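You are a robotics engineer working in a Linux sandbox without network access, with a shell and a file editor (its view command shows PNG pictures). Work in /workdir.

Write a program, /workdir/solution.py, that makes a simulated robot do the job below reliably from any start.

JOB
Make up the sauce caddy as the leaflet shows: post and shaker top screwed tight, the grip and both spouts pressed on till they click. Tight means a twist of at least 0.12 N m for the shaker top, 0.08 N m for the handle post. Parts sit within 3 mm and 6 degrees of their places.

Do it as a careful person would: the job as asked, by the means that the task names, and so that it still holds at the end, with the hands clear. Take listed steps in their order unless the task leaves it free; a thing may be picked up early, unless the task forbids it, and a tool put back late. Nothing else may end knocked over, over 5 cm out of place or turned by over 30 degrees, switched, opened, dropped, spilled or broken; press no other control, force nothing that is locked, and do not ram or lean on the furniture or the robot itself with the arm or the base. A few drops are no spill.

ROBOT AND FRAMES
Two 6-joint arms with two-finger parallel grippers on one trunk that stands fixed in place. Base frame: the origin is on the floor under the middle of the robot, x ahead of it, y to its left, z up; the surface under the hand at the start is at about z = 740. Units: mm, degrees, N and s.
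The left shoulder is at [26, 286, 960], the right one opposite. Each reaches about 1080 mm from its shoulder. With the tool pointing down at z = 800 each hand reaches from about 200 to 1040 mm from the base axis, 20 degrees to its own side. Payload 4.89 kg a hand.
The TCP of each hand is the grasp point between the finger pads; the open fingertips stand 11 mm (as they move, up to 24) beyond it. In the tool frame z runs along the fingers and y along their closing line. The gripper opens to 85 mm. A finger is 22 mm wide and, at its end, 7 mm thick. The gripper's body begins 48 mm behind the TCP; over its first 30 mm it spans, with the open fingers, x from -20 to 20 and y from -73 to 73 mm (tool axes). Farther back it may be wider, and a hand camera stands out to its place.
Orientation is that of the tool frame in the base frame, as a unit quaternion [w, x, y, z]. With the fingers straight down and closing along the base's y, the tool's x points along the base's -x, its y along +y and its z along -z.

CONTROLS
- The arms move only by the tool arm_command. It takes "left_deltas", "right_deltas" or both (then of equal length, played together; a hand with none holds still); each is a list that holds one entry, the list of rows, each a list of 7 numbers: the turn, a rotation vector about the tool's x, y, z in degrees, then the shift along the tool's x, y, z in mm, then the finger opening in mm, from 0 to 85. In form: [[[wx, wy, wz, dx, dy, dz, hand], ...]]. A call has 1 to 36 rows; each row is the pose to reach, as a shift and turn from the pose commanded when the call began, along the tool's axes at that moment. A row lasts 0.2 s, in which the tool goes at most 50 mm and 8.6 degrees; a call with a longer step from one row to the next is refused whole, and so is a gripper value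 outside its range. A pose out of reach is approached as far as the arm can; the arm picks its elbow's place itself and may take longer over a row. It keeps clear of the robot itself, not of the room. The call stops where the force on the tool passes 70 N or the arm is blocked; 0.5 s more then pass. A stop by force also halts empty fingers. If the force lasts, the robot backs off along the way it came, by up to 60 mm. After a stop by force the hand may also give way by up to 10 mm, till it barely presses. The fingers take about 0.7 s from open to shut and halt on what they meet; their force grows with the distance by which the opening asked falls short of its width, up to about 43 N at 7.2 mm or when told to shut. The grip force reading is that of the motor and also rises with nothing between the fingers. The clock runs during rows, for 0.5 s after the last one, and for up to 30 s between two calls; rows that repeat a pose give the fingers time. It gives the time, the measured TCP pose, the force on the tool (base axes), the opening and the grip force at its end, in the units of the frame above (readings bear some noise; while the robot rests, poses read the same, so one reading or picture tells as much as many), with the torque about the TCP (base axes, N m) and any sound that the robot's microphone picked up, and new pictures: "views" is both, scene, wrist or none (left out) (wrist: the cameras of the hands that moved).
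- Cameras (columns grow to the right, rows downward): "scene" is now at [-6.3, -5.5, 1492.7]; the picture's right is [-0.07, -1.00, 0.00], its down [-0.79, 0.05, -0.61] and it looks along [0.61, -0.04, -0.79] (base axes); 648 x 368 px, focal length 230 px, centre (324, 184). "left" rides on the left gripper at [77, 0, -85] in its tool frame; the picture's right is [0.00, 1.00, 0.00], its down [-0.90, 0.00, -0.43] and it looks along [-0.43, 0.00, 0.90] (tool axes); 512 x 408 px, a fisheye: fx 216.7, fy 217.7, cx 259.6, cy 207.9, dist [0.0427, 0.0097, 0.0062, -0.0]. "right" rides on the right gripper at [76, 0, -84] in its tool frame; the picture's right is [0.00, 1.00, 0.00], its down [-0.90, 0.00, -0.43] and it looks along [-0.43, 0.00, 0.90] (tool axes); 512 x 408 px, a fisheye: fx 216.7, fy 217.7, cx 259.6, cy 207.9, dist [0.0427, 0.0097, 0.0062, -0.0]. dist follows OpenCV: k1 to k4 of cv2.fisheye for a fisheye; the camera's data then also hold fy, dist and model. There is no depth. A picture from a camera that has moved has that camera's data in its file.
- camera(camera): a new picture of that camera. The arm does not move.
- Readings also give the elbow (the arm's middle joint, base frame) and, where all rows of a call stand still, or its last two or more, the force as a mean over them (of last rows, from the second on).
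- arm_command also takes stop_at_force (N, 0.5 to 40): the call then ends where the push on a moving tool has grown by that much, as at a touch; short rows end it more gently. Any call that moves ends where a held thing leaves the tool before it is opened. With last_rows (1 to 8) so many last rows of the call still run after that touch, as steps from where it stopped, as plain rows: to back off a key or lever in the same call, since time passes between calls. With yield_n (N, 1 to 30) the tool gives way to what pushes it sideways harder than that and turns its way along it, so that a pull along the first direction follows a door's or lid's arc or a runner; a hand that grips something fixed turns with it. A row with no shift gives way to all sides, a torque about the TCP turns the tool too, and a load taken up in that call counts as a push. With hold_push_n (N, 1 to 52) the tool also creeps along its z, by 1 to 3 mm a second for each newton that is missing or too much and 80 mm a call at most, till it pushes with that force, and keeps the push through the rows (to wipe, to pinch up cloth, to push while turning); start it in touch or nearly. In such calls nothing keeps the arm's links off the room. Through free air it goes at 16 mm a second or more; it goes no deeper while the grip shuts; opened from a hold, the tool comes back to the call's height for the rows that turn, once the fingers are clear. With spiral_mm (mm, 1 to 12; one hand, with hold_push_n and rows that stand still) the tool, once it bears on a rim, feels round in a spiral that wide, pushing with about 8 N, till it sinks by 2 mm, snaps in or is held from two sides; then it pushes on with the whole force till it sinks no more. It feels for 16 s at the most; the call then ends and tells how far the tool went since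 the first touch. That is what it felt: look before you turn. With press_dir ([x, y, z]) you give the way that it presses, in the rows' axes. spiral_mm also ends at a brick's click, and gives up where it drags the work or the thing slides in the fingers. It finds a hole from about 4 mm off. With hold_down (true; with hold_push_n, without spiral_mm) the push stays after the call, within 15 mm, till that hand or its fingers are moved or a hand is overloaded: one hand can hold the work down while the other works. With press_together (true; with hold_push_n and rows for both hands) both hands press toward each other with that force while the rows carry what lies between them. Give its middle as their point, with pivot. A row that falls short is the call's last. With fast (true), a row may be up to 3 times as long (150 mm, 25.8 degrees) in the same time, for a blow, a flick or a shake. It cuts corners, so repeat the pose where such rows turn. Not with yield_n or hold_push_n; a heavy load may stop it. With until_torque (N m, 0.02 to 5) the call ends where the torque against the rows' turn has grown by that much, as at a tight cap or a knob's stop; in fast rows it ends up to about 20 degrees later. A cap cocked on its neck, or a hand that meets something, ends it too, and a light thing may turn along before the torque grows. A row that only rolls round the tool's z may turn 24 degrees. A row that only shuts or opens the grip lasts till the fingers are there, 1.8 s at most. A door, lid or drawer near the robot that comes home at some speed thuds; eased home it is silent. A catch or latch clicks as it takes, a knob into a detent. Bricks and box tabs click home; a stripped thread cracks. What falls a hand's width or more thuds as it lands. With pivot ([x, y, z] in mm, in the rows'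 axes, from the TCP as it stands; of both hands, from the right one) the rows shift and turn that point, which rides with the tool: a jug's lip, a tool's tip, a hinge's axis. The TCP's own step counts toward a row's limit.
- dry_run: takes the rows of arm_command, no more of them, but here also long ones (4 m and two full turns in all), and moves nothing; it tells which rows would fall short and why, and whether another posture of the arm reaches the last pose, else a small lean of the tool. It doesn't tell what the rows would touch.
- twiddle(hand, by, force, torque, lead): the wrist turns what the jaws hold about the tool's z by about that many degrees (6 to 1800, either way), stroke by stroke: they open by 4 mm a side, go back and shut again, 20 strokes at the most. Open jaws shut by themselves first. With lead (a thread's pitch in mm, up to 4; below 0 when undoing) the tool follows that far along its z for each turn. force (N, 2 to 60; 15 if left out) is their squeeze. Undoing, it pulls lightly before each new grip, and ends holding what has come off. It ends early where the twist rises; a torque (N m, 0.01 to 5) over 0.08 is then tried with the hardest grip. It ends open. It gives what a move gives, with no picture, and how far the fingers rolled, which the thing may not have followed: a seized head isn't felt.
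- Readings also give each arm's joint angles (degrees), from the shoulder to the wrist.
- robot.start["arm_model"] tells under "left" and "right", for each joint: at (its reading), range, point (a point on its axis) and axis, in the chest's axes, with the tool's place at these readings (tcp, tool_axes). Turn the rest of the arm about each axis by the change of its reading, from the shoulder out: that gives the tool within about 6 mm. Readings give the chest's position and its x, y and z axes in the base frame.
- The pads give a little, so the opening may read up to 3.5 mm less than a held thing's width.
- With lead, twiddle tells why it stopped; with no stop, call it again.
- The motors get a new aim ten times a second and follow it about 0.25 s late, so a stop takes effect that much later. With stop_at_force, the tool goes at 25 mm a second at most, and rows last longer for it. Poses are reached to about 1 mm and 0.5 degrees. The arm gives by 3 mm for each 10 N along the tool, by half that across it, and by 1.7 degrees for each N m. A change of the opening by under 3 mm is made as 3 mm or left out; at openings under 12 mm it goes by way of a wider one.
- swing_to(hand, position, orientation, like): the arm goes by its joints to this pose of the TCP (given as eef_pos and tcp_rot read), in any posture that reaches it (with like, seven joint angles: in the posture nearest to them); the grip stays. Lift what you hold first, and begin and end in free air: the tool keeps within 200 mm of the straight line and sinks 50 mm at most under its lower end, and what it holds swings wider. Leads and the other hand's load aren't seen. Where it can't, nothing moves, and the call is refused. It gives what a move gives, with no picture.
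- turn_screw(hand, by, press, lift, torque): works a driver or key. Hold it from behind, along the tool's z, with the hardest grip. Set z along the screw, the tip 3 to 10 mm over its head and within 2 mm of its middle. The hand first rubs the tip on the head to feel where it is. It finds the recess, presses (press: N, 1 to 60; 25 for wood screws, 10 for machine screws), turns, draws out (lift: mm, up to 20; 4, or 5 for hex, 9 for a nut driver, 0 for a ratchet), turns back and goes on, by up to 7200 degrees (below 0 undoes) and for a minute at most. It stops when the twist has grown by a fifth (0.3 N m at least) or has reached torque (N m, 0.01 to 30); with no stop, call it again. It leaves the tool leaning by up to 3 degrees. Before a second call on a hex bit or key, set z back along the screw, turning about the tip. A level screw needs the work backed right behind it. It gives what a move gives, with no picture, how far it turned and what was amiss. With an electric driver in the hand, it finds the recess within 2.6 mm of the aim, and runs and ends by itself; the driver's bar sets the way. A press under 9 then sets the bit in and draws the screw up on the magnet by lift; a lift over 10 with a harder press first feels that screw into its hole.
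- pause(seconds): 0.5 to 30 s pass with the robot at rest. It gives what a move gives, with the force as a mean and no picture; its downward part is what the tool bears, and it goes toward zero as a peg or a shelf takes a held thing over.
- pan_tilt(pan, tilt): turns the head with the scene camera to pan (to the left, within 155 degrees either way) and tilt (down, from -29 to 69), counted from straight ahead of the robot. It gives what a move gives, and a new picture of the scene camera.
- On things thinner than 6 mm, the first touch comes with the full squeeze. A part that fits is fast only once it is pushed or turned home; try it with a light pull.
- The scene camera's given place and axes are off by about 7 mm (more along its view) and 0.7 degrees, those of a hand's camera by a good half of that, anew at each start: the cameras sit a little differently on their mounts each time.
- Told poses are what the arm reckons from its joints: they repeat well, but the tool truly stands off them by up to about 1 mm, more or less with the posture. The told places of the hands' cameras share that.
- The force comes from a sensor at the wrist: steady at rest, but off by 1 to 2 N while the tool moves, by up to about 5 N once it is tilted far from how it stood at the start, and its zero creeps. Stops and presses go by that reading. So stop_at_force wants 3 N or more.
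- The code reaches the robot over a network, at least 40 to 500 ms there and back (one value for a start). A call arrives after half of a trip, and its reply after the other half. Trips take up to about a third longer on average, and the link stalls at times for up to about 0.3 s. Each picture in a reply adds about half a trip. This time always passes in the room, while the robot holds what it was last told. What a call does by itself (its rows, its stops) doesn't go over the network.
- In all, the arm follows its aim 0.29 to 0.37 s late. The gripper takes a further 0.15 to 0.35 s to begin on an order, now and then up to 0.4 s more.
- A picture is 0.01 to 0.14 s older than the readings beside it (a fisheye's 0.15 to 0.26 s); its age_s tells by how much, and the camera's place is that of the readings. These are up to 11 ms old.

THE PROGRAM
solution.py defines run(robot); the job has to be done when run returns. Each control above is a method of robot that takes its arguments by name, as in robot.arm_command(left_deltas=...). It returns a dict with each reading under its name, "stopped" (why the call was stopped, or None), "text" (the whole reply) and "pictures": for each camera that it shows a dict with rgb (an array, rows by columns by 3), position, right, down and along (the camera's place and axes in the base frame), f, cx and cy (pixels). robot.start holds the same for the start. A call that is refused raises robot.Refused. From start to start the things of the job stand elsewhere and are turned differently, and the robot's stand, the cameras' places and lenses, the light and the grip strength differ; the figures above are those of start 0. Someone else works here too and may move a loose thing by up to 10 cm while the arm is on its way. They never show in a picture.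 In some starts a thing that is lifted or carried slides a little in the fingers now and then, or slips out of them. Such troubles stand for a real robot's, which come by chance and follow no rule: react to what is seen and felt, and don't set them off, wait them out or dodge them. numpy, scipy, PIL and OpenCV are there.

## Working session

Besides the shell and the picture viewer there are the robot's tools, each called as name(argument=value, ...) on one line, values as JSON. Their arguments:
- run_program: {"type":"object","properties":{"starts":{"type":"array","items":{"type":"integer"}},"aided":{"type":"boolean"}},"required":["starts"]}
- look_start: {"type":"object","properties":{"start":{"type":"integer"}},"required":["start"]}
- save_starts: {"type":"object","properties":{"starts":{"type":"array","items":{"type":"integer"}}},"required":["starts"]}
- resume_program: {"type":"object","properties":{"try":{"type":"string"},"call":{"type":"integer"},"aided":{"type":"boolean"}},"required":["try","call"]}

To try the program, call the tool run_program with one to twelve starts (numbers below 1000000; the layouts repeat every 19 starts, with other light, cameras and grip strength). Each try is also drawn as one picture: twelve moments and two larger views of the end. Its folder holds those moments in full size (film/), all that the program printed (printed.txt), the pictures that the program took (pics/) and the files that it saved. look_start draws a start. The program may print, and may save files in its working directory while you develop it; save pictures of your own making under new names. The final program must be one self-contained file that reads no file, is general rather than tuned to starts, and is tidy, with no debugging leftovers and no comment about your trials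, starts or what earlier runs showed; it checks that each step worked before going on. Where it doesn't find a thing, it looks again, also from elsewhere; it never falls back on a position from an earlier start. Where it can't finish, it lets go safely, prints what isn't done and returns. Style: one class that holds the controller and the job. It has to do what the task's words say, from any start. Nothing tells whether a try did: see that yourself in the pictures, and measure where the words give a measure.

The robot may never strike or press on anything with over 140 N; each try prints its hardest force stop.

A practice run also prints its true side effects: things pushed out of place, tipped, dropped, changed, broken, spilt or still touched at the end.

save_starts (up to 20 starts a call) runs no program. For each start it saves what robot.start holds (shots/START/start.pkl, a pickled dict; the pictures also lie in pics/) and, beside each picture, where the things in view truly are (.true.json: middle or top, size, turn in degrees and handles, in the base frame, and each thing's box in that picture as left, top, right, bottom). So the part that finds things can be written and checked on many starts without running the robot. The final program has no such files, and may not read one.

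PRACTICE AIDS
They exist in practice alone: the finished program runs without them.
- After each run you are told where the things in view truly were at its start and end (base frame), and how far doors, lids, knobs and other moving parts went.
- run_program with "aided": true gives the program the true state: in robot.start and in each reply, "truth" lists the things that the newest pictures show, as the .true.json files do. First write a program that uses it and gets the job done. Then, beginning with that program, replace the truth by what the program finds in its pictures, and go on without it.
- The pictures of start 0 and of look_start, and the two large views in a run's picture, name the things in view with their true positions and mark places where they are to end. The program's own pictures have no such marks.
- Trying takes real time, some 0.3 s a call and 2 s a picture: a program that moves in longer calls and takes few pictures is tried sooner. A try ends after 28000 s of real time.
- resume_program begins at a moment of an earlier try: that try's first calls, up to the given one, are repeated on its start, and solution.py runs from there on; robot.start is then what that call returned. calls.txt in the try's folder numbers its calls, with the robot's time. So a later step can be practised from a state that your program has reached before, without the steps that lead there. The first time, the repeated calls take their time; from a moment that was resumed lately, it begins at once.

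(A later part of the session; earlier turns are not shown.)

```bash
            if abs(width - self.held.width) > 3:
                self.held.width = width
                raise RuntimeError("the %s shifted in the fingers" % label)
        if stop and "as much as was asked" not in stop and "left the tool" not in stop and "spiral_mm" not in options:
            self.mishaps.append((hand, self.pose(hand)))
            raise RuntimeError(stop)
        return "as much as was asked" in stop

    def move(self, hand, *poses, step=45, **options):
        """Go through the poses in straight lines; tell whether a touch ended the move."""
        path = interpolate([self.pose(hand), *poses], step, 8)
        while len(path):
            count = 20 if np.ptp(path[:36, 3]) + np.ptp(path[:36, 4]) > 160 else 36
            leg, path = path[:count], path[count:]
            position, axes = self.frame(hand)
            turns = Rotation.from_matrix(axes.T @ tool_axes(leg)).as_rotvec(degrees=True)
            if self.command(hand, np.c_[turns, (leg[:, :3] - position) @ axes], **options):
                return True
            if abs(self.pose(hand) - leg[-1]).max() > 8:
                self.mishaps.append((hand, np.asarray(poses[-1], float)))
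                raise RuntimeError("the %s hand fell short" % hand)
        return False

''')
s=s.replace('''    def merit(self, hand, poses, opening, skip, approach=30):
        """How good each pose is to come down to: roomy, well within reach and with little turn of the wrist."""
        gap = np.minimum(self.clearance(hand, poses, opening, skip),
                         self.clearance(hand, poses + UP * approach, opening, skip))
''','''    def shunned(self, hand, poses):
        """For each pose, how often something has gone wrong close to it."""
        return sum((abs(poses - pose) < [50, 50, 120, 35, 11]).all(1) for who, pose in self.mishaps if who == hand)

    def merit(self, hand, poses, opening, skip):
        """How good each pose is to come down to: roomy, well within reach and with little turn of the wrist."""
        gap = np.minimum(self.clearance(hand, poses, opening, skip), self.clearance(hand, poses + UP * 30, opening, skip))
''')
s=s.replace('''        return np.minimum(gap, 12) + 3 * np.minimum(gap - 3, 0) + reach - abs(poses[:, 3]) / 100
''','''        room = np.minimum(gap, 12) + 3 * np.minimum(gap - 3, 0)
        return room + reach - abs(poses[:, 3]) / 100 - 10 * self.shunned(hand, poses)
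''')
s=s.replace('''        """Up, across and down with room all the way; if the arm allows, above anything that stands on the table."""''','''        """Up, across and down with room all the way: a load low over the table, an empty hand above all on it."""''')
s=s.replace('''            opening, load = PARTS[self.held.name].width, solid_points(self.held.name, self.held.place)
            high += max(load[:, 2].max() - 20, 0)
''','''            opening, load, high = self.held.width, solid_points(self.held.name, self.held.place), TABLE
''')
old=s[s.index("    def plan_stand("):s.index("    def plan_strokes(")]
s=s.replace(old,'''    def free_spots(self, name):
        """A few places with room to set a part down, the nearest first; for the post also the empty caddy's deck."""
        near, far, right, left = self.table
        cells = grid(np.arange(near + 50, far - 50, 20), np.arange(right + 50, left - 50, 20), TABLE)
        cost = np.linalg.norm(cells - self.places[name][0], axis=1) - 8 * np.minimum(self.room_gap(cells, (name,)), 60)
        spots = [caddy_point(self.caddy, u, 6, DECK) for u in (-31, 31) if name == "post"]
        for _ in range(6):
            spots.append(cells[cost.argmin()])
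            cost[np.linalg.norm(cells - spots[-1], axis=1) < 90] = np.inf
        return [spot for spot in spots if spot[2] == DECK or self.room_gap(spot[None], (name,))[0] > 32]

    def plan_stand(self, name):
        """Choose how to take a fallen part between the fingers and swing it upright, or nearer to it, on a free spot."""
        spec, (origin, axis) = PARTS[name], self.places[name]
        tilt, middle = tilt_of((origin, axis)), middle_of(name, (origin, axis))
        swing, width = min(tilt, 95 if tilt < 170 else 90), 2 * radius_at(name, spec.waist[0])
        azimuths = [np.degrees(np.arctan2(axis[1], axis[0]))] if tilt < 170 else range(-180, 180, 30)
        picks = []
        for way, lean in [(1, lean) for lean in (-57, -45, -35, -25, -15, 0)] + [(-1, lean) for lean in (42, 35, 25, 15, 0)]:
            for rank, station in enumerate(spec.waist):
                point, angle = origin + axis * station, np.radians(lean)
                depth = (point[2] - ground_at(self.caddy, *point[:2]) - 1.5 - 11 * abs(np.sin(angle))) / np.cos(angle)
                yaws = np.add.outer(azimuths, [-360, 0, 360]).ravel() + 90 - 90 * way
                poses = pose_with([0, 0, tip_reach(width) - min(depth, 9)], point, yaws[abs(yaws) < 230], lean)
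                picks += [(*pose, way, rank) for pose in poses]
        picks, spots, solid = np.array(picks), self.free_spots(name), solid_points(name, (origin, axis))
        yaws, best = np.arange(-160, 161, 20.0), SimpleNamespace(merit=-np.inf)
        for hand in HANDS:
            at_pick = self.merit(hand, picks[:, :5], width + 20, (name,)) - 2 * picks[:, 6]
            for index in np.argsort(-at_pick)[:20]:
                pick, lean = picks[index, :5], picks[index, 4] + picks[index, 5] * swing
                load = np.vstack([(solid - pick[:3]) @ tool_axes(pick), [[x, 0, tip_reach(width)] for x in (-12, 12)]])
                local = (middle - pick[:3]) @ tool_axes(pick)
                height = -((load - local) @ tool_axes([0, 0, 0, 0, lean])[2]).min()
                for rank, spot in enumerate(spots):
                    if at_pick[index] + 16 - rank / 2 < best.merit:
                        break
                    puts = pose_with(local, spot + Z * height, yaws, lean)
                    merit = at_pick[index] + self.merit(hand, puts, width + 20, (name,)) - rank / 2
                    if merit.max() > best.merit:
                        best = SimpleNamespace(merit=merit.max(), hand=hand, pick=pick, put=puts[merit.argmax()],
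                                               width=width, spot=spot, upright=swing == tilt)
        if best.merit < -20:
            raise RuntimeError("no room to stand up the " + spec.label)
        return best

''')
s=s.replace("    def plan_strokes(self, name, origin, first_hand):","    def plan_strokes(self, name, origin):").replace("25 * (hand == first_hand)","25 * (hand == self.hand)")
s=s.replace("run = longest_run((gap > need) & (arm_posture(hand, poses)[0] > 4))","run = longest_run((gap > need + 4 * self.shunned(hand, poses)) & (arm_posture(hand, poses)[0] > 4))")
s=s.replace('''pillars = [[*self.home("post")[:2], 3, DECK + 12]] if "post" not in skip else []''','''pillars = [[*self.home("post")[:2], 3, DECK + 12]] if "post" not in skip else []''')
open('/workdir/src/c_motion.py','w').write(s)
E
cat > src/e_steps.py <<'E'

    # -------------------------------------------------------------------------------------------------------- steps

    def grasp(self, hand, name, width):
        found = self.fingers(hand, 0)
        if abs(found - width) > 2.5:
            self.mishaps.append((hand, self.pose(hand)))
            raise RuntimeError("the fingers closed to %.1f mm, not on the %s" % (found, PARTS[name].label))

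    def reach_down(self, hand, name, pose):
        """Bring the open fingers down round a part."""
        if self.feel(hand, pose, force=6, step=5) and self.pose(hand)[2] > pose[2] + 2.5:
            self.mishaps.append((hand, pose))
            raise RuntimeError("the fingers met something over the " + PARTS[name].label)

    def take(self, hand, name, place):
        """Note that a part is now in the hand, with its place in the tool's axes, and lift it."""
        position, axes = self.frame(hand)
        del self.places[name]
        self.handled.add(name)
        self.held = SimpleNamespace(hand=hand, name=name, place=((place[0] - position) @ axes, place[1] @ axes),
                                    width=self.reading[hand + "_gripper_width"], taken_at=self.pose(hand))
        self.rise(hand, 22)

    def held_place(self):
        position, axes = self.frame(self.held.hand)
        return position + axes @ self.held.place[0], axes @ self.held.place[1]

    def release(self, origin):
        """Open the fingers on a part that now stands at the given point."""
        held, self.held = self.held, None
        self.places[held.name] = (origin, Z)
        self.fingers(held.hand, held.width + 13)

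    def stand_up(self, name):
        """Swing a lying part upright and set it down.  One that lies on its head takes two such swings."""
        plan = self.plan_stand(name)
        views = [self.look_at(plan.hand, middle_of(name, self.places[name]), plan.pick[3], 220)]
        self.confirm(name, views)
        plan = self.plan_stand(name)
        hand = plan.hand
        self.fingers(hand, plan.width + 20)
        self.travel(hand, plan.pick + UP * (plan.width + 20))
        self.confirm(name, views + [self.look(hand)])
        self.reach_down(hand, name, plan.pick)
        self.grasp(hand, name, plan.width - 0.5)
        self.take(hand, name, self.places[name])
        self.travel(hand, plan.put + UP * 25)
        self.feel(hand, plan.put - UP * 12, step=4)
        self.release(np.r_[self.held_place()[0][:2], plan.spot[2]])
        away = self.pose(hand)
        away[:3] -= 45 * tool_axes(away)[:, 2]
        self.move(hand, away, step=15)
        if not plan.upright:
            del self.places[name]
            self.rise(hand, 40)
            self.survey()

    def fetch(self, name):
        """Pick up an upright part, centring it between the fingers from two sides."""
        spec, origin = PARTS[name], self.places[name][0]
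        plan = self.plan_carry(name, origin, self.home(name))
        hand, views = plan.hand, []
        self.fingers(hand, spec.width + 18)
        for height in (50, 10):
            self.travel(hand, grasp_pose(name, origin + Z * (spec.height - spec.hold + height), plan.pick_yaw, plan.lean))
            views.append(self.look(hand))
            origin = self.confirm(name, views)
        self.reach_down(hand, name, grasp_pose(name, origin, plan.pick_yaw, plan.lean))
        self.grasp(hand, name, spec.width)
        for turn in (90, -90, 70, -70, 50, -50):
            sweep = grasp_pose(name, origin, plan.pick_yaw + np.linspace(0, turn, 13), plan.lean)
            if self.clearance(hand, sweep, spec.width + 12, (name,)).min() > 5:
                self.fingers(hand, spec.width + 12)
                self.move(hand, *sweep[1:])
                self.grasp(hand, name, spec.width)
                break
        position, axes = self.frame(hand)
        self.take(hand, name, (np.r_[(position + axes[:, 2] * tip_reach(spec.width))[:2], origin[2]], Z))
        return plan

    def insert(self, name, plan):
        """Lower the held part onto or into its place, trying round about if it lands on a rim."""
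        spec, hand = PARTS[name], plan.hand
        sink = spec.entry - (THREADS[name].length - 0.3 if name in THREADS else name in PRESSED)

        def pose_at(origin):
            return pose_with(self.held.place[0], origin, plan.put_yaw, plan.lean)

        self.travel(hand, pose_at(self.home(name) + Z * (spec.entry + 25)))
        self.track_caddy(self.look(hand))
        target, shift, touches, self.heard = self.home(name), np.zeros(3), [], []
        if spec.host:
            target[:2] = (target[:2] + self.places[spec.host][0][:2]) / 2
        for _ in range(30):
            rim = max([0] + [touch[2] for touch in touches])
            self.move(hand, pose_at(target + shift + Z * (spec.entry + rim + 9)), step=15)
            self.feel(hand, pose_at(target + shift - Z * 5), force=5)
            if spec.host == "post" and len(touches) % 8 == 0 and self.held_place()[0][2] > target[2] + 6:
                self.push(hand, 8, spiral_mm=5)  # the post stands firm enough to be rubbed on; bottles would sway
                self.ease(hand)
            touch = self.held_place()[0] - target - Z * spec.entry
            if touch[2] < -spec.entry - 3.5:
                break
            if touch[2] < rim - 0.6 * sink:
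                self.seated[name] = SimpleNamespace(fast=name not in (*PRESSED, *THREADS), turned=0.0, running=[])
                return
            touches.append(touch)
            shift = next_probe(touches, spec.play, sink)
            self.rise(hand, rim + 7 - touch[2])
        raise RuntimeError("the %s did not go into its place" % spec.label)

    def press(self, name, forces):
        """Push on a cap, harder each time, till it clicks."""
        state = self.seated[name]
        for force in (None, *forces):
            if force and not state.fast:
                self.push(self.hand, force)
            state.fast = any("snap" in sound or "click" in sound for sound in self.heard)
        self.ease(self.hand)

    def press_from_above(self, name):
        """Press a cap home with the fingertips on its top, which takes more force than the grip can pass on."""
        spec = PARTS[name]
        shoulder = self.places[name][0] + Z * (spec.height if name == "grip" else 19)
        poses = np.vstack([tip_pose(shoulder, np.arange(-195, 196, 15.0), lean, 13) for lean in (0, 10, -10)])
        merits = {hand: self.merit(hand, poses, 13, (name, spec.host)) - abs(poses[:, 4]) / 2 for hand in HANDS}
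        hand = max(HANDS, key=lambda hand: merits[hand].max() + 5 * (hand == self.hand))
        pose = poses[merits[hand].argmax()]
        self.fingers(hand, 13)
        self.travel(hand, pose + UP * 20)
        self.feel(hand, pose - UP * 5)
        self.press(name, (25, 33, 41, 47, 52))
        self.rise(hand, 25)
        if not self.seated[name].fast:
            raise RuntimeError("the %s did not click" % spec.label)

    def screw(self, name):
        """Run a part down its thread stroke by stroke, till the twist has stayed high through two strokes."""
        spec, thread, state, centre = PARTS[name], THREADS[name], self.seated[name], self.places[name][0]
        strokes = self.plan_strokes(name, centre)
        hand, tight = strokes.hand, 0

        def poses_at(yaws):
            return grasp_pose(name, centre + Z * thread.length * max(0, 1 - state.turned / thread.turn), yaws, strokes.lean)

        self.fingers(hand, spec.width + 10)
        self.travel(hand, poses_at(strokes.first) + UP * (spec.height - spec.hold + 12))
        self.feel(hand, poses_at(strokes.first), force=6, step=5)
        while tight < 2:
            if state.turned > thread.turn + 900:
                raise RuntimeError("the %s does not get tight" % spec.label)
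            self.grasp(hand, name, spec.width)
            final = tight > 0 or state.turned >= thread.turn
            sweep = min(strokes.sweep, 60 if final else thread.turn + 20 - state.turned)
            rest = self.twist(hand)
            self.push(hand, thread.final_push if final else thread.push, sweep)
            state.turned, twist = state.turned + sweep, self.twist(hand) - rest
            if state.turned < thread.turn - 30:
                state.running.append(twist)
            tight = tight + 1 if twist - np.median(state.running) > thread.twist else 0
            self.ease(hand)
            self.fingers(hand, spec.width + 10)
            if tight < 2:
                yaws = np.linspace(strokes.first - sweep, strokes.first, int(np.ceil(sweep / 7.5)) + 1)
                self.move(hand, *poses_at(yaws[1:]))
        state.fast = True
        self.rise(hand, spec.height - spec.hold + 20)

    def fit(self, name):
        """Bring a part to its place and fasten it, going on from wherever an earlier attempt got to."""
        spec = PARTS[name]
        if name not in self.seated:
            for _ in range(3):
                if tilt_of(self.places[name]) > 20:
                    self.stand_up(name)
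            if tilt_of(self.places[name]) > 20:
                raise RuntimeError("the %s does not stay upright" % spec.label)
            self.insert(name, self.fetch(name))
            if name in PRESSED:
                self.press(name, (12, 20))
            self.release(np.r_[self.held_place()[0][:2], self.home(name)[2]])
            self.rise(self.hand, spec.height - spec.hold + 12)
        if not self.seated[name].fast:
            (self.screw if name in THREADS else self.press_from_above)(name)
        self.verify(name)

    def let_go(self):
        """Put a part that is still in the air back where it was taken, open the fingers and lift both hands clear."""
        if self.held and self.held.name in self.seated:
            self.places[self.held.name] = (self.home(self.held.name), Z)
        elif self.held:
            hand, pose = self.held.hand, self.held.taken_at
            with suppress(RuntimeError, self.robot.Refused):
                self.rise(hand, 25)
                self.travel(hand, pose + UP * 35)
                self.feel(hand, pose - UP * 10)
        self.held = None
        for hand in (self.hand, HANDS[self.hand == "left"]):
            with suppress(RuntimeError, self.robot.Refused):
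                if self.opening[hand] == 0:
                    self.fingers(hand, self.reading[hand + "_gripper_width"] + 13)
                self.rise(hand, np.clip(1000 - self.pose(hand)[2], 0, 70))

    def remaining(self):
        return [name for name in PARTS if name not in self.seated or not self.seated[name].fast]

    def run(self):
        """Survey, fit what is left and survey again, starting over after each setback."""
        stuck = []
        while stuck.count(self.remaining()) < 6 and self.setbacks < 20:
            try:
                self.survey()
                if not self.remaining():
                    break
                for name in self.remaining():
                    self.fit(name)
            except (RuntimeError, self.robot.Refused) as setback:
                print("Setback: %s." % setback)
                self.let_go()
                self.setbacks += 1
            stuck.append(self.remaining())
        for hand in HANDS:
            with suppress(RuntimeError, self.robot.Refused):
                if self.caddy is not None:
                    self.park(hand)
        left = ", ".join(PARTS[name].label for name in self.remaining())
        print("Not done: %s." % left if left else "The caddy is made up.")
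E
cat > src/z_main.py <<'E'


def run(robot):
    SauceCaddyJob(robot).run()
E
cat > src/x_dev.py <<'E'

import pickle, time, traceback
np.set_printoptions(suppress=True,precision=1,linewidth=200)
FULL={'soy':'soy bottle','vinegar':'vinegar bottle','pot':'chilli pot','shaker':'pepper shaker','picks':'toothpick holder','lid':'chilli pot lid','post':'handle post','grip':'handle grip','red':'red spout','yellow':'yellow spout','top':'shaker top'}
_shows,_find_part,_fit_caddy=shows,find_part,fit_caddy
def shows(views,name,*a):
    r=_shows(views,name,*a); print('    shows',name,len(views),'%.2f'%r); return r
def find_part(views,name,spots,*a):
    r=_find_part(views,name,spots,*a); m=middle_of(name,r.place); t=JOB.truth.get(FULL[name])
    print('    find',name,len(views),len(spots),m,'tilt %.0f'%tilt_of(r.place),'%.2f %.2f'%tuple(r.shares),*(('err',m-t['centre'],t['tilt']) if t else ())); return r
def fit_caddy(views,*a):
    r=_fit_caddy(views,*a); t=JOB.truth.get('wooden caddy'); print('    caddy',len(views),r.caddy,r.mount,r.in_sight,'%.2f'%r.share,(t['centre'],t['yaw']) if t else ''); return r
class Spy:
    def __init__(s,r): s.r=r; s.start=r.start; s.Refused=r.Refused; s.n=0
    def arm_command(s,**k):
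        s.n+=1; return s.r.arm_command(**k)
    def camera(s,camera):
        s.n+=1; rep=s.r.camera(camera=camera); j=JOB
        for x in rep.get('truth') or []: j.truth[x['name']]=x
        p=dict(rep['pictures'][camera]); p['rgb']=cv2.imencode('.png',p['rgb'])[1].tobytes()
        j.log.append(dict(tag=j.tag,call=s.n,hand=camera,pic=p,truth=dict(j.truth),reading={k:v for k,v in j.reading.items() if k not in('pictures','truth','arm_model')},held=j.held and (j.held.name,j.held.place),places=dict(j.places),mount=j.mount,room=(j.table,j.leaflet,j.caddy),seated=list(j.seated),tint=dict(j.tint)))
        return rep
class Dev(SauceCaddyJob):
    def __init__(self,robot):
        super().__init__(Spy(robot)); self.log=[]; self.truth={}; self.tag='start'
    def trace(self,tag,h):
        l=self.reading; print('   ',tag,'call',self.robot.n,'t',l['time_s'],h,self.pose(h),'F',l[h+'_contact_force'],'w',l[h+'_gripper_width'],l.get('heard',''))
    def step(self,tag): self.tag=tag; print('==',tag,'call',self.robot.n,'t',self.reading['time_s'],'pic',len(self.log))
    def survey(self): self.step('survey'); super().survey()
    def stand_up(self,n): self.step('stand '+n); super().stand_up(n)
    def fetch(self,n): self.step('fetch '+n); return super().fetch(n)
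    def insert(self,n,p): self.step('aim '+n); print('   ',p); super().insert(n,p)
    def verify(self,n): self.step('verify '+n); super().verify(n)
    def plan_stand(self,n): p=super().plan_stand(n); print('   ',p); return p
    def plan_strokes(self,*a): p=super().plan_strokes(*a); print('   ',p); return p
    def feel(self,hand,pose,**kw):
        r=super().feel(hand,pose,**kw)
        if self.held: print('    feel',self.held.name,r,self.held_place()[0]-self.home(self.held.name),self.reading[hand+'_contact_force'])
        return r
    def push(self,hand,force,turn=0.0,**kw):
        t=self.twist(hand); super().push(hand,force,turn,**kw); self.trace('push %d turn %d twist %.3f'%(force,turn,self.twist(hand)-t),hand)
    def let_go(self):
        print('  in',self.tag,self.robot.n,self.hand,self.pose(self.hand),self.heard[-1:]); super().let_go()
def run(robot):
    global JOB
    import io,contextlib
    JOB=j=Dev(robot); out=io.StringIO(); t0=time.process_time()
    with contextlib.redirect_stdout(out):
        try: j.run()
        except Exception: traceback.print_exc(file=out)
    pickle.dump(j.log,open('log.pkl','wb')); open('trace.txt','w').write(out.getvalue())
    L=out.getvalue().splitlines()
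    for l in L:
        if not l.startswith(('    ','==')): print(l[:200])
    print('cpu %.0f'%(time.process_time()-t0),'pecks',{n:k for n in PARTS for k in [sum(l.startswith('    feel '+n) for l in L)] if k>2})
E
cat > build.sh <<'E'
#!/bin/sh
cd /workdir; cat src/a_geometry.py src/b_vision.py src/c_motion.py src/d_seeing.py src/e_steps.py src/${1:-z_main}.py > solution.py; python3 -c "import ast;ast.parse(open('solution.py').read())"; wc -l solution.py
E
chmod +x build.sh; rm src/x_aid.py; ./build.sh x_dev
```

```text
1374 solution.py
```

run_program(starts=[0,7], aided=true)

```text
start 0: the program ran to its end; ended at 988 s after 539 calls; force stops 0; side effects: none; picture: runs/029_start0/film.png
truly, at the start (base frame, mm): wooden caddy middle [530.0, -11.0, 761.0], turned -90.0 degrees; soy bottle middle [740.0, -281.0, 794.0], turned -55.0 degrees; vinegar bottle middle [633.0, -261.0, 799.0], turned 88.0 degrees; chilli pot middle [384.0, 34.0, 766.0], turned -115.0 degrees; pepper shaker middle [565.0, 235.0, 776.0], turned 20.0 degrees; toothpick holder middle [425.0, 200.0, 776.0], turned 49.0 degrees; chilli pot lid middle [457.0, -292.0, 754.0], turned -19.0 degrees; handle post middle [566.0, -269.0, 751.0], turned 98.0 degrees; handle grip middle [390.0, -135.0, 753.0], turned -117.0 degrees; red spout middle [408.0, -205.0, 756.0], turned 28.0 degrees; yellow spout middle [342.0, -40.0, 756.0], turned -79.0 degrees; shaker top middle [495.0, 226.0, 749.0], turned -170.0 degrees; caddy leaflet middle [712.0, 62.0, 883.0], turned -88.0 degrees; clay lid middle [545.0, -463.0, 754.0], turned -90.0 degrees; tea strainer middle [545.0, -550.0, 765.0], turned -90.0 degrees; clay cup middle [545.0, -636.0, 765.0], turned -90.0 degrees
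truly, at the end (base frame, mm): wooden caddy middle [531.0, -11.0, 761.0], turned -90.0 degrees; soy bottle middle [562.0, 57.0, 804.0], turned -100.0 degrees; vinegar bottle middle [561.0, -79.0, 809.0], turned -47.0 degrees; chilli pot middle [501.0, 57.0, 776.0], turned 125.0 degrees; pepper shaker middle [501.0, -10.0, 786.0], turned -103.0 degrees; toothpick holder middle [501.0, -79.0, 786.0], turned -11.0 degrees; chilli pot lid middle [501.0, 58.0, 809.0], turned -109.0 degrees; handle post middle [561.0, -11.0, 843.0], turned 8.0 degrees; handle grip middle [561.0, -11.0, 918.0], turned 153.0 degrees; red spout middle [562.0, 57.0, 865.0], turned -17.0 degrees; yellow spout middle [561.0, -79.0, 875.0], turned 130.0 degrees; shaker top middle [501.0, -10.0, 823.0], turned -152.0 degrees; tea strainer middle [545.0, -550.0, 765.0], turned -90.0 degrees; tea tray middle [360.0, -605.0, 747.0], turned 0.0 degrees; clay lid middle [545.0, -463.0, 754.0], turned -90.0 degrees; clay cup middle [545.0, -636.0, 765.0], turned -90.0 degrees
truly, parts that move: door lever turns from 0 (shut) to 40 (open) degrees: -0 at the start, -0 to -0 on the way, -0 at the end
Setback: not in sight: soy bottle, chilli pot.
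  in survey 406 right [ 465.4 -264.2  965.2    0.1    0.2] []
Setback: not in sight: soy bottle, chilli pot.
  in survey 432 right [ 465.  -262.7  964.8   19.9   -0. ] []
Setback: not in sight: soy bottle, chilli pot.
  in survey 458 right [ 464.7 -264.8  964.2  -20.     0.2] []
Setback: not in sight: soy bottle, chilli pot.
  in survey 484 right [ 465.2 -264.3  964.6    0.1    0.1] []
Setback: not in sight: soy bottle, chilli pot.
  in survey 510 right [ 464.9 -263.5  965.7   20.2    0. ] []
Setback: not in sight: soy bottle, chilli pot.
  in survey 536 right [ 464.8 -264.3  964.7  -19.9   -0.1] []
Not done: soy bottle, chilli pot.
cpu 58 pecks {'post': 4}

start 7: the program ran to its end; ended at 1262 s after 652 calls; force stops 0; side effects: none; picture: runs/029_start7/film.png
truly, at the start (base frame, mm): wooden caddy middle [436.0, -67.0, 761.0], turned -175.0 degrees; soy bottle middle [594.0, -106.0, 794.0], turned -130.0 degrees; vinegar bottle middle [576.0, -188.0, 799.0], turned 141.0 degrees; chilli pot middle [367.0, 91.0, 766.0], turned -116.0 degrees; pepper shaker middle [470.0, 53.0, 776.0], turned -147.0 degrees; toothpick holder middle [559.0, 173.0, 776.0], turned 58.0 degrees; chilli pot lid middle [380.0, -424.0, 754.0], turned -93.0 degrees; handle post middle [426.0, -318.0, 751.0], turned 177.0 degrees; handle grip middle [367.0, -214.0, 753.0], turned 0.0 degrees; red spout middle [501.0, -229.0, 756.0], turned -167.0 degrees; yellow spout middle [441.0, 176.0, 756.0], turned -117.0 degrees; shaker top middle [588.0, 8.0, 749.0], turned -30.0 degrees; caddy leaflet middle [716.0, -55.0, 883.0], turned -90.0 degrees; clay lid middle [545.0, -563.0, 754.0], turned -90.0 degrees; tea strainer middle [545.0, -650.0, 765.0], turned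 -90.0 degrees; clay cup middle [545.0, -736.0, 765.0], turned -90.0 degrees
truly, at the end (base frame, mm): wooden caddy middle [437.0, -68.0, 761.0], turned -175.0 degrees; soy bottle middle [509.0, -92.0, 804.0], turned 139.0 degrees; vinegar bottle middle [373.0, -105.0, 809.0], turned 50.0 degrees; chilli pot middle [503.0, -32.0, 776.0], turned 32.0 degrees; pepper shaker middle [435.0, -39.0, 786.0], turned -101.0 degrees; toothpick holder middle [366.0, -45.0, 786.0], turned -76.0 degrees; chilli pot lid middle [380.0, -424.0, 754.0], turned -93.0 degrees; handle post middle [440.0, -98.0, 843.0], turned -132.0 degrees; handle grip middle [440.0, -98.0, 918.0], turned -90.0 degrees; red spout middle [509.0, -92.0, 865.0], turned 102.0 degrees; yellow spout middle [373.0, -105.0, 875.0], turned 155.0 degrees; shaker top middle [435.0, -39.0, 823.0], turned 16.0 degrees; clay lid middle [545.0, -563.0, 754.0], turned -90.0 degrees; tea strainer middle [545.0, -650.0, 765.0], turned -90.0 degrees; tea tray middle [360.0, -705.0, 747.0], turned 0.0 degrees; clay cup middle [545.0, -736.0, 765.0], turned -90.0 degrees
truly, parts that move: door lever turns from 0 (shut) to 40 (open) degrees: -0 at the start, -0 to -0 on the way, -0 at the end
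Setback: the soy bottle is not seen in its place.
  in verify soy 177 left [532.7 -92.7 941.6  -0.2  -0.5] []
Setback: the shaker top does not get tight.
  in aim top 500 left [426.5 -36.  841.4 -25.1  20. ] []
Setback: the shaker top does not get tight.
  in survey 531 right [427.2 -35.  841.1 -25.1  20. ] []
Setback: the shaker top does not get tight.
  in survey 560 right [426.4 -35.5 841.7 -24.7  20. ] []
Setback: the shaker top does not get tight.
  in survey 589 right [427.4 -35.  841.4 -25.   19.7] []
Setback: the shaker top does not get tight.
  in survey 620 right [427.1 -34.8 840.6 -25.   20. ] []
Setback: the shaker top does not get tight.
  in survey 649 right [427.  -35.7 841.1 -24.8  20.2] []
Not done: shaker top, chilli pot lid.
cpu 37 pecks {'post': 3, 'red': 6, 'yellow': 4, 'shaker': 3, 'picks': 4}
```

```bash
cd /workdir && ls && cat build.sh && ls src dev 2>/dev/null && wc -l src/*
```

```text
build.sh
dev
pics
runs
shots
solution.py
src
start0
#!/bin/sh
cd /workdir; cat src/a_geometry.py src/b_vision.py src/c_motion.py src/d_seeing.py src/e_steps.py src/${1:-z_main}.py > solution.py; python3 -c "import ast;ast.parse(open('solution.py').read())"; wc -l solution.py
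dev:
base.py
calib0.py
col.pkl
core0.py
core1.py
data.py
dbg1.py
e1.py
e10.py
e11.py
e12.py
e13.py
e2.py
e3.py
e4.py
e5.py
e6.py
e7.py
e8.py
e9.py
e_peck.py
e_self.py
fitcaddy.py
m0.pkl
mounts.pkl
prof.py
self2.pkl
sheet.py
src_aided_backup
t_aim.py
t_calib.py
t_col.py
t_conf.py
t_dbg.py
t_ov.py
t_parts.py
t_plan.py
t_plan2.py
t_probe.py
t_room.py
t_route.py
t_scat.py
t_self.py
t_self2.py
t_show.py
t_tune.py
tight.py
viz.py

src:
a_geometry.py
b_vision.py
c_motion.py
d_seeing.py
e_steps.py
x_dev.py
z_main.py
  279 src/a_geometry.py
  383 src/b_vision.py
  280 src/c_motion.py
  149 src/d_seeing.py
  228 src/e_steps.py
   55 src/x_dev.py
    4 src/z_main.py
 1378 total
```

```bash
cd /workdir && cat src/a_geometry.py
```

```text
"""Make up the sauce caddy as its leaflet shows.

Units are mm, degrees, N and N m, in the base frame.  A tool pose is [x, y, z, yaw, lean]: the TCP, the heading of the
tool, and how far the fingers are swung from straight down towards that heading.  A part's place is (origin, axis): the
middle of its underside and the direction from there to its top.
"""
from contextlib import suppress
from functools import lru_cache
from types import SimpleNamespace

import cv2
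import numpy as np
from scipy.ndimage import gaussian_filter, gaussian_filter1d, map_coordinates
from scipy.optimize import least_squares
from scipy.spatial import ConvexHull
from scipy.spatial.transform import Rotation

TABLE = 740.0
DECK = TABLE + 30.0
CADDY_HALF = (105.0, 64.0)
HANDS = ("left", "right")
SIDE = {"left": 1, "right": -1}
Z = np.array([0.0, 0.0, 1.0])
UP = np.array([0.0, 0.0, 1.0, 0.0, 0.0])
ARM_GIVE = 0.41  # mm by which the commanded pose runs ahead of the tool for each N of push


def part(label, seat, home, entry, play, hold, width, waist, outline, host=None):
    """Describe a part.

    seat: its place in the caddy's own axes; home: the height of its underside over the table once fitted; entry: how
    far it sinks from the first possible touch; play: how far off centre it still goes in; hold, width: the height of
    the fingertips on it and its width there; waist: where along it to take it when it lies, best first; outline:
    (radius, height, colour of the stretch that ends there), from the underside up; host: the part it goes on.
    """
    profile = np.array([point[:2] for point in outline], float)
    return SimpleNamespace(label=label, seat=seat, home=home, entry=entry, play=play, hold=hold, width=width,
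                           waist=waist, host=host, profile=profile, colours=[point[2] for point in outline],
                           height=profile[-1, 1])


def spout_outline(colour):
    return [(14, 0, colour), (14, 15, colour), (4.5, 19, colour), (2.3, 33, colour)]


# In the leaflet's order.
PARTS = {
    "post": part("handle post", (0, 30), 30, 12, 0.8, 110, 13, (50, 60, 40, 72, 85, 100),
                 [(16, 0, "steel"), (16, 16, "steel"), (7, 16, "steel"), (7, 136, "steel"), (4, 136, "steel"),
                  (4, 146, "steel")]),
    "grip": part("handle grip", (0, 30), 165, 11.2, 0.4, 9, 33.5, (19,),
                 [(11, 0, "black"), (11, 13, "black"), (17, 16, "black"), (17, 23, "black"), (14, 26, "black")],
                 "post"),
    "soy": part("soy bottle", (-68, 30), 10, 20, 1.5, 99.5, 18, (42, 30),
                [(21, 0, "sauce"), (23, 2, "sauce"), (23, 24, "sauce"), (23, 48, "red"), (19.5, 72, "sauce"),
                 (12.5, 98, "sauce"), (9, 98, "black"), (9, 108, "black")]),
    "vinegar": part("vinegar bottle", (68, 30), 10, 20, 1.5, 109.5, 18, (52, 66, 38),
                    [(19, 0, "brown"), (21, 2, "brown"), (21, 22, "brown"), (21, 83, "yellow"), (17.5, 96, "brown"),
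                     (12, 108, "brown"), (9, 108, "brown"), (9, 118, "brown")]),
    "red": part("red spout", (-68, 30), 108, 9.5, 0.6, 3, 28, (9,), spout_outline("red"), "soy"),
    "yellow": part("yellow spout", (68, 30), 118, 9.5, 0.6, 3, 28, (9,), spout_outline("yellow"), "vinegar"),
    "pot": part("chilli pot", (-68, -30), 10, 20, 1.5, 32, 48, (28,),
                [(22, 0, "white"), (24, 2, "white"), (24, 52, "white"), (20, 52, "white")]),
    "shaker": part("pepper shaker", (0, -30), 10, 20, 1.5, 42, 36, (38,),
                   [(16.5, 0, "pepper"), (18, 2, "pepper"), (18, 27, "pepper"), (18, 45, "black"), (18, 61, "pepper"),
                    (16, 63, "pepper"), (13.2, 63, "pepper"), (13.2, 73, "pepper")]),
    "picks": part("toothpick holder", (68, -30), 10, 20, 1.5, 42, 31, (38,),
                  [(14, 0, "green"), (15.5, 2, "green"), (15.5, 64, "green"), (12, 72, "green")]),
    "top": part("shaker top", (0, -30), 73.6, 9, 0.8, 2, 35, (7,),
                [(17.5, 0, "steel"), (17.5, 12, "steel"), (12, 16.5, "steel"), (3, 18, "steel")], "shaker"),
    "lid": part("chilli pot lid", (-68, -30), 55, 7, 1.5, 16, 15.5, (8,),
                [(18, 0, "white"), (18, 7, "white"), (24, 7, "white"), (24, 9, "white"), (6.5, 15, "white"),
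                 (7.8, 25, "blue"), (6, 28, "blue")], "pot"),
}
LARGEST_FIRST = ("soy", "vinegar", "pot", "shaker", "picks", "lid", "red", "yellow", "post", "top", "grip")
WELLS = {"soy": 23.75, "vinegar": 21.75, "pot": 24.75, "shaker": 18.75, "picks": 16.25}
PRESSED = ("grip", "red", "yellow")
# Length and turn of each thread, the twist to reach over that of running down, and the push while running down and
# while tightening.
THREADS = {"post": SimpleNamespace(length=4.0, turn=1440, twist=0.08, push=6, final_push=6),
           "top": SimpleNamespace(length=5.4, turn=540, twist=0.10, push=10, final_push=20)}
# Colours against the table's, in logarithms: the palest and the deepest (red - green, blue - green), the spread about
# the line between them, and the range of lightness.
COLOURS = {
    "table": ((-0.01, 0.01), (0.02, -0.03), 0.035, (-0.55, 0.3)),
    "wood": ((0.24, -0.27), (0.50, -0.68), 0.06, (-1.5, 0.2)),
    "paper": ((0.11, -0.17), (0.16, -0.30), 0.05, (-0.2, 1.0)),
    "white": ((0.10, -0.15), (0.14, -0.21), 0.045, (-0.4, 1.0)),
    "steel": ((0.08, -0.10), (0.12, -0.18), 0.045, (-0.15, 1.2)),
    "black": ((0.09, -0.12), (0.14, -0.17), 0.045, (-2.5, -0.25)),
    "black gloss": ((0.0, 0.0), (0.15, -0.14), 0.07, (-2.5, -0.9)),
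    "sauce": ((0.04, -0.01), (0.30, -0.10), 0.09, (-2.5, -0.65)),
    "pepper": ((0.11, -0.15), (0.20, -0.30), 0.045, (-0.8, 0.4)),
    "chilli": ((0.16, -0.18), (0.80, -0.27), 0.06, (-1.0, 0.5)),
    "brown": ((0.22, -0.12), (0.65, -0.55), 0.10, (-1.3, -0.15)),
    "red": ((0.45, -0.09), (1.55, -0.22), 0.11, (-1.1, 0.3)),
    "yellow": ((0.23, -0.62), (0.36, -1.90), 0.07, (-1.0, 0.4)),
    "green": ((-0.22, -0.34), (-0.62, -0.62), 0.09, (-1.4, 0.2)),
    "blue": ((-0.03, 0.10), (-0.18, 0.38), 0.05, (-0.7, 0.3)),
}


# ---------------------------------------------------------------------------------------------------------- geometry

def heading(yaw):
    angle = np.radians(yaw)
    return np.stack([np.cos(angle), np.sin(angle), np.zeros_like(angle)], -1)


def unit(vectors):
    return vectors / (np.linalg.norm(vectors, axis=-1, keepdims=True) + 1e-9)


def axes_about(axis):
    """A rotation matrix whose third column is the given direction."""
    first = unit(np.cross([0.0, 1.0, 0.0] if abs(axis[2]) > 0.7 else Z, axis))
    return np.stack([first, np.cross(axis, first), axis], 1)


def tool_axes(pose):
    pose = np.asarray(pose, float)
    ahead, side = heading(pose[..., 3]), heading(pose[..., 3] + 90)
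    lean = np.radians(pose[..., 4])[..., None]
    along = ahead * np.sin(lean) - Z * np.cos(lean)
    return np.stack([np.cross(side, along), side, along], -1)


def tip_reach(opening):
    """How far the fingertips stand beyond the TCP."""
    return np.sqrt(57.5 ** 2 - (opening / 2 - 5.7) ** 2) - 33.2


def pose_with(local, point, yaw, lean):
    """The poses that bring a point given in the tool's axes to a point in the room."""
    yaw, lean = np.broadcast_arrays(np.asarray(yaw, float), np.asarray(lean, float))
    pose = np.concatenate([np.zeros(yaw.shape + (3,)), yaw[..., None], lean[..., None]], -1)
    pose[..., :3] = point - tool_axes(pose) @ np.asarray(local, float)
    return pose


def tip_pose(point, yaw, lean, opening):
    return pose_with([0, 0, tip_reach(opening)], point, yaw, lean)


def grasp_pose(name, origin, yaw, lean):
    """The poses that hold an upright part; a leaning fingertip keeps its lower corner off what lies beneath it."""
    spec = PARTS[name]
    corner = 11 * abs(np.sin(np.radians(lean))) if name in ("soy", "vinegar", "red", "yellow", "top", "lid") else 0
    return tip_pose(origin + Z * (spec.hold + corner), yaw, lean, spec.width)


def interpolate(poses, step, turn):
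    """Fill a list of poses with steps of at most `step` mm and `turn` degrees, leaving out the first."""
    path = [np.asarray(poses[0], float)]
    for goal in poses[1:]:
        start, change = path[-1], np.asarray(goal, float) - path[-1]
        count = max(1, int(np.ceil(max(np.linalg.norm(change[:3]) / step, np.hypot(*change[3:]) / turn))))
        path += [start + change * k / count for k in range(1, count + 1)]
    return np.array(path[1:])


def box_points(x, y, z, pitch):
    ticks = [np.linspace(low, high, int(np.ceil(abs(high - low) / pitch)) + 1) for low, high in (x, y, z)]
    points = np.stack(np.meshgrid(*ticks, indexing="ij"), -1)
    shell = np.ones(points.shape[:3], bool)
    shell[1:-1, 1:-1, 1:-1] = False
    return points[shell]


@lru_cache(maxsize=None)
def hand_points(opening):
    """Points all over the gripper and its camera, in the tool's axes."""
    half, tip = opening / 2, tip_reach(opening)
    finger = [box_points((-11, 11), (half, half + 7.5), (tip - 6, tip), 8),
              box_points((-11, 11), (half, half + 13), (tip - 38, tip - 6), 11),
              box_points((-16, 16), (half, half + 31), (tip - 52, tip - 41), 11)]
    for share in np.linspace(0, 1, 5):
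        y = (1 - share) * (half + 31) + share * (62 + 0.13 * opening)
        z = (1 - share) * (tip - 50) - share * (62 + 0.3 * opening)
        finger.append(box_points((-19, 19), (10, y), (z, z), 12))
    finger = np.vstack(finger)
    body = [39 * heading(np.arange(0, 360, 15.0)) + Z * z for z in (-100, -130, -160, -200, -250, -295)]
    plug = box_points((-55, -28), (-16, 16), (-123, -82), 11)
    camera = box_points((60, 98), (-18, 18), (-118, -80), 13)
    return np.vstack([finger, finger * [1, -1, 1], *body, plug, camera])


def radius_at(name, height):
    radii, heights = PARTS[name].profile.T
    heights = heights + 1e-6 * np.arange(len(heights))
    return np.maximum(np.interp(height - 0.01, heights, radii), np.interp(height + 0.01, heights, radii))


def solid_points(name, place):
    """Points all over a part that stands or lies at the given place."""
    heights = np.unique(np.r_[PARTS[name].profile[:, 1], np.arange(0, PARTS[name].height, 12)])
    ring = heading(np.arange(0, 360, 30.0))
    points = np.vstack([ring * radius_at(name, height) + Z * height for height in heights])
    return place[0] + points @ axes_about(place[1]).T


def arm_posture(hand, poses):
    """For each pose, the margin in degrees to the arm's limits, and the centres of balls that cover its wrist."""
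    axes, sign = tool_axes(poses), -SIDE[hand]
    shoulder = np.array([60.0, 420.0 * SIDE[hand], 960.0])
    wrist = poses[:, :3] - 242 * axes[:, :, 2]
    x, y = (wrist - shoulder)[:, :2].T
    bearing = np.degrees(np.arctan2(y, x) - sign * np.arcsin(np.minimum(134 / np.hypot(x, y), 1)))
    ahead, side = heading(bearing), heading(bearing + 90)
    inward = -sign * np.degrees(np.arcsin(np.sum(axes[:, :, 2] * side, 1)))
    link = unit(np.cross(axes[:, :, 2], side))
    middle = wrist - 100 * link
    out, up = np.sum((middle - shoulder) * ahead, 1), middle[:, 2] - shoulder[2]
    elbow = np.arccos(np.clip((out ** 2 + up ** 2 - 425 ** 2 - 392 ** 2) / (2 * 425 * 392), -1, 1))
    forearm = np.arctan2(up, out) - np.arctan2(425 * np.sin(elbow), 392 + 425 * np.cos(elbow))
    fold, elbow = np.degrees([np.arctan2(link[:, 2], np.sum(link * ahead, 1)) - forearm, elbow])
    roll = -np.degrees(np.arctan2(np.sum(link * axes[:, :, 1], 1), -np.sum(link * axes[:, :, 0], 1)))
    roll += 360 * np.round((poses[:, 3] - bearing - roll) / 360)
    joints = [elbow - 15, 152 - elbow, 70 + inward, 168 - abs(roll), 152 - fold]
    own_arm = [55 - inward, (165 - fold - inward) / 2, np.maximum(145 - elbow, (out - 170) / 4), (out - 20) / 4]
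    trunk = [(np.hypot(x, y + 2 * shoulder[1]) - 295) / 4,
             np.maximum(wrist[:, 0] - 235, wrist[:, 2] - 1040) / 4]
    outer = middle - sign * 127 * side
    balls = [middle + sign * 15 * side, middle - 20 * link, (middle + wrist) / 2, (middle + outer) / 2, outer,
             outer - sign * 20 * side]
    return np.min(joints + own_arm + trunk, 0), np.stack(balls, 1)


def tilt_of(place):
    return np.degrees(np.arccos(np.clip(place[1][2], -1, 1)))


def middle_of(name, place):
    return place[0] + place[1] * PARTS[name].height / 2


def caddy_point(caddy, u, v, z):
    return np.array([caddy[0], caddy[1], z]) + u * heading(caddy[2]) + v * heading(caddy[2] + 90)


def local_xy(frame, x, y):
    """Coordinates along and across the heading of a frame given as (x, y, yaw)."""
    cos, sin = np.cos(np.radians(frame[2])), np.sin(np.radians(frame[2]))
    return (x - frame[0]) * cos + (y - frame[1]) * sin, (y - frame[1]) * cos - (x - frame[0]) * sin


def ground_at(caddy, x, y):
    u, v = local_xy(caddy, x, y)
    return np.where((abs(u) < CADDY_HALF[0]) & (abs(v) < CADDY_HALF[1]), DECK, TABLE)


def longest_run(flags):
    """First and last index of the longest stretch of true values, or None."""
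    edges = np.flatnonzero(np.diff(np.r_[0, flags.astype(int), 0])).reshape(-1, 2)
    if not len(edges):
        return None
    first, end = edges[np.argmax(edges[:, 1] - edges[:, 0])]
    return first, end - 1


def next_probe(touches, play, sink):
    """Where a bore most likely is, given earlier touches as (x, y, height over the expected rim).

    Close to the bore a part settles a little into the chamfer, and within its play it sinks in altogether.
    """
    ticks = np.arange(-7, 7.01, 0.15)
    x, y = np.meshgrid(ticks, ticks, indexing="ij")
    touches = np.array(touches)[:, :, None, None]
    miss = np.hypot(x - touches[:, 0], y - touches[:, 1])
    inside = 1 / (1 + np.exp(np.minimum((miss - play) / 0.1, 30)))
    doubt = np.minimum(0.003 * 1.35 ** np.arange(len(touches)), 0.5)[::-1, None, None]
    belief = 0
    for rim in np.arange(-2, 9, 0.25):
        height = touches[:, 2] - rim
        on_rim = np.exp(-0.5 * ((height + 0.75 * np.maximum(play + 1.2 - miss, 0)) / 0.3) ** 2)
        sunk = 0.4 * np.exp(-0.5 * ((height + sink) / 0.8) ** 2)
        belief += (np.exp(-0.5 * rim ** 2) + 0.02) * np.prod(inside * sunk + (1 - inside) * on_rim + doubt, 0)
    belief = gaussian_filter(belief / (1 + (x ** 2 + y ** 2) / 6) ** 3, max(play, 0.5) / 0.25)
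    return np.array([x.flat[belief.argmax()], y.flat[belief.argmax()], 0])
```

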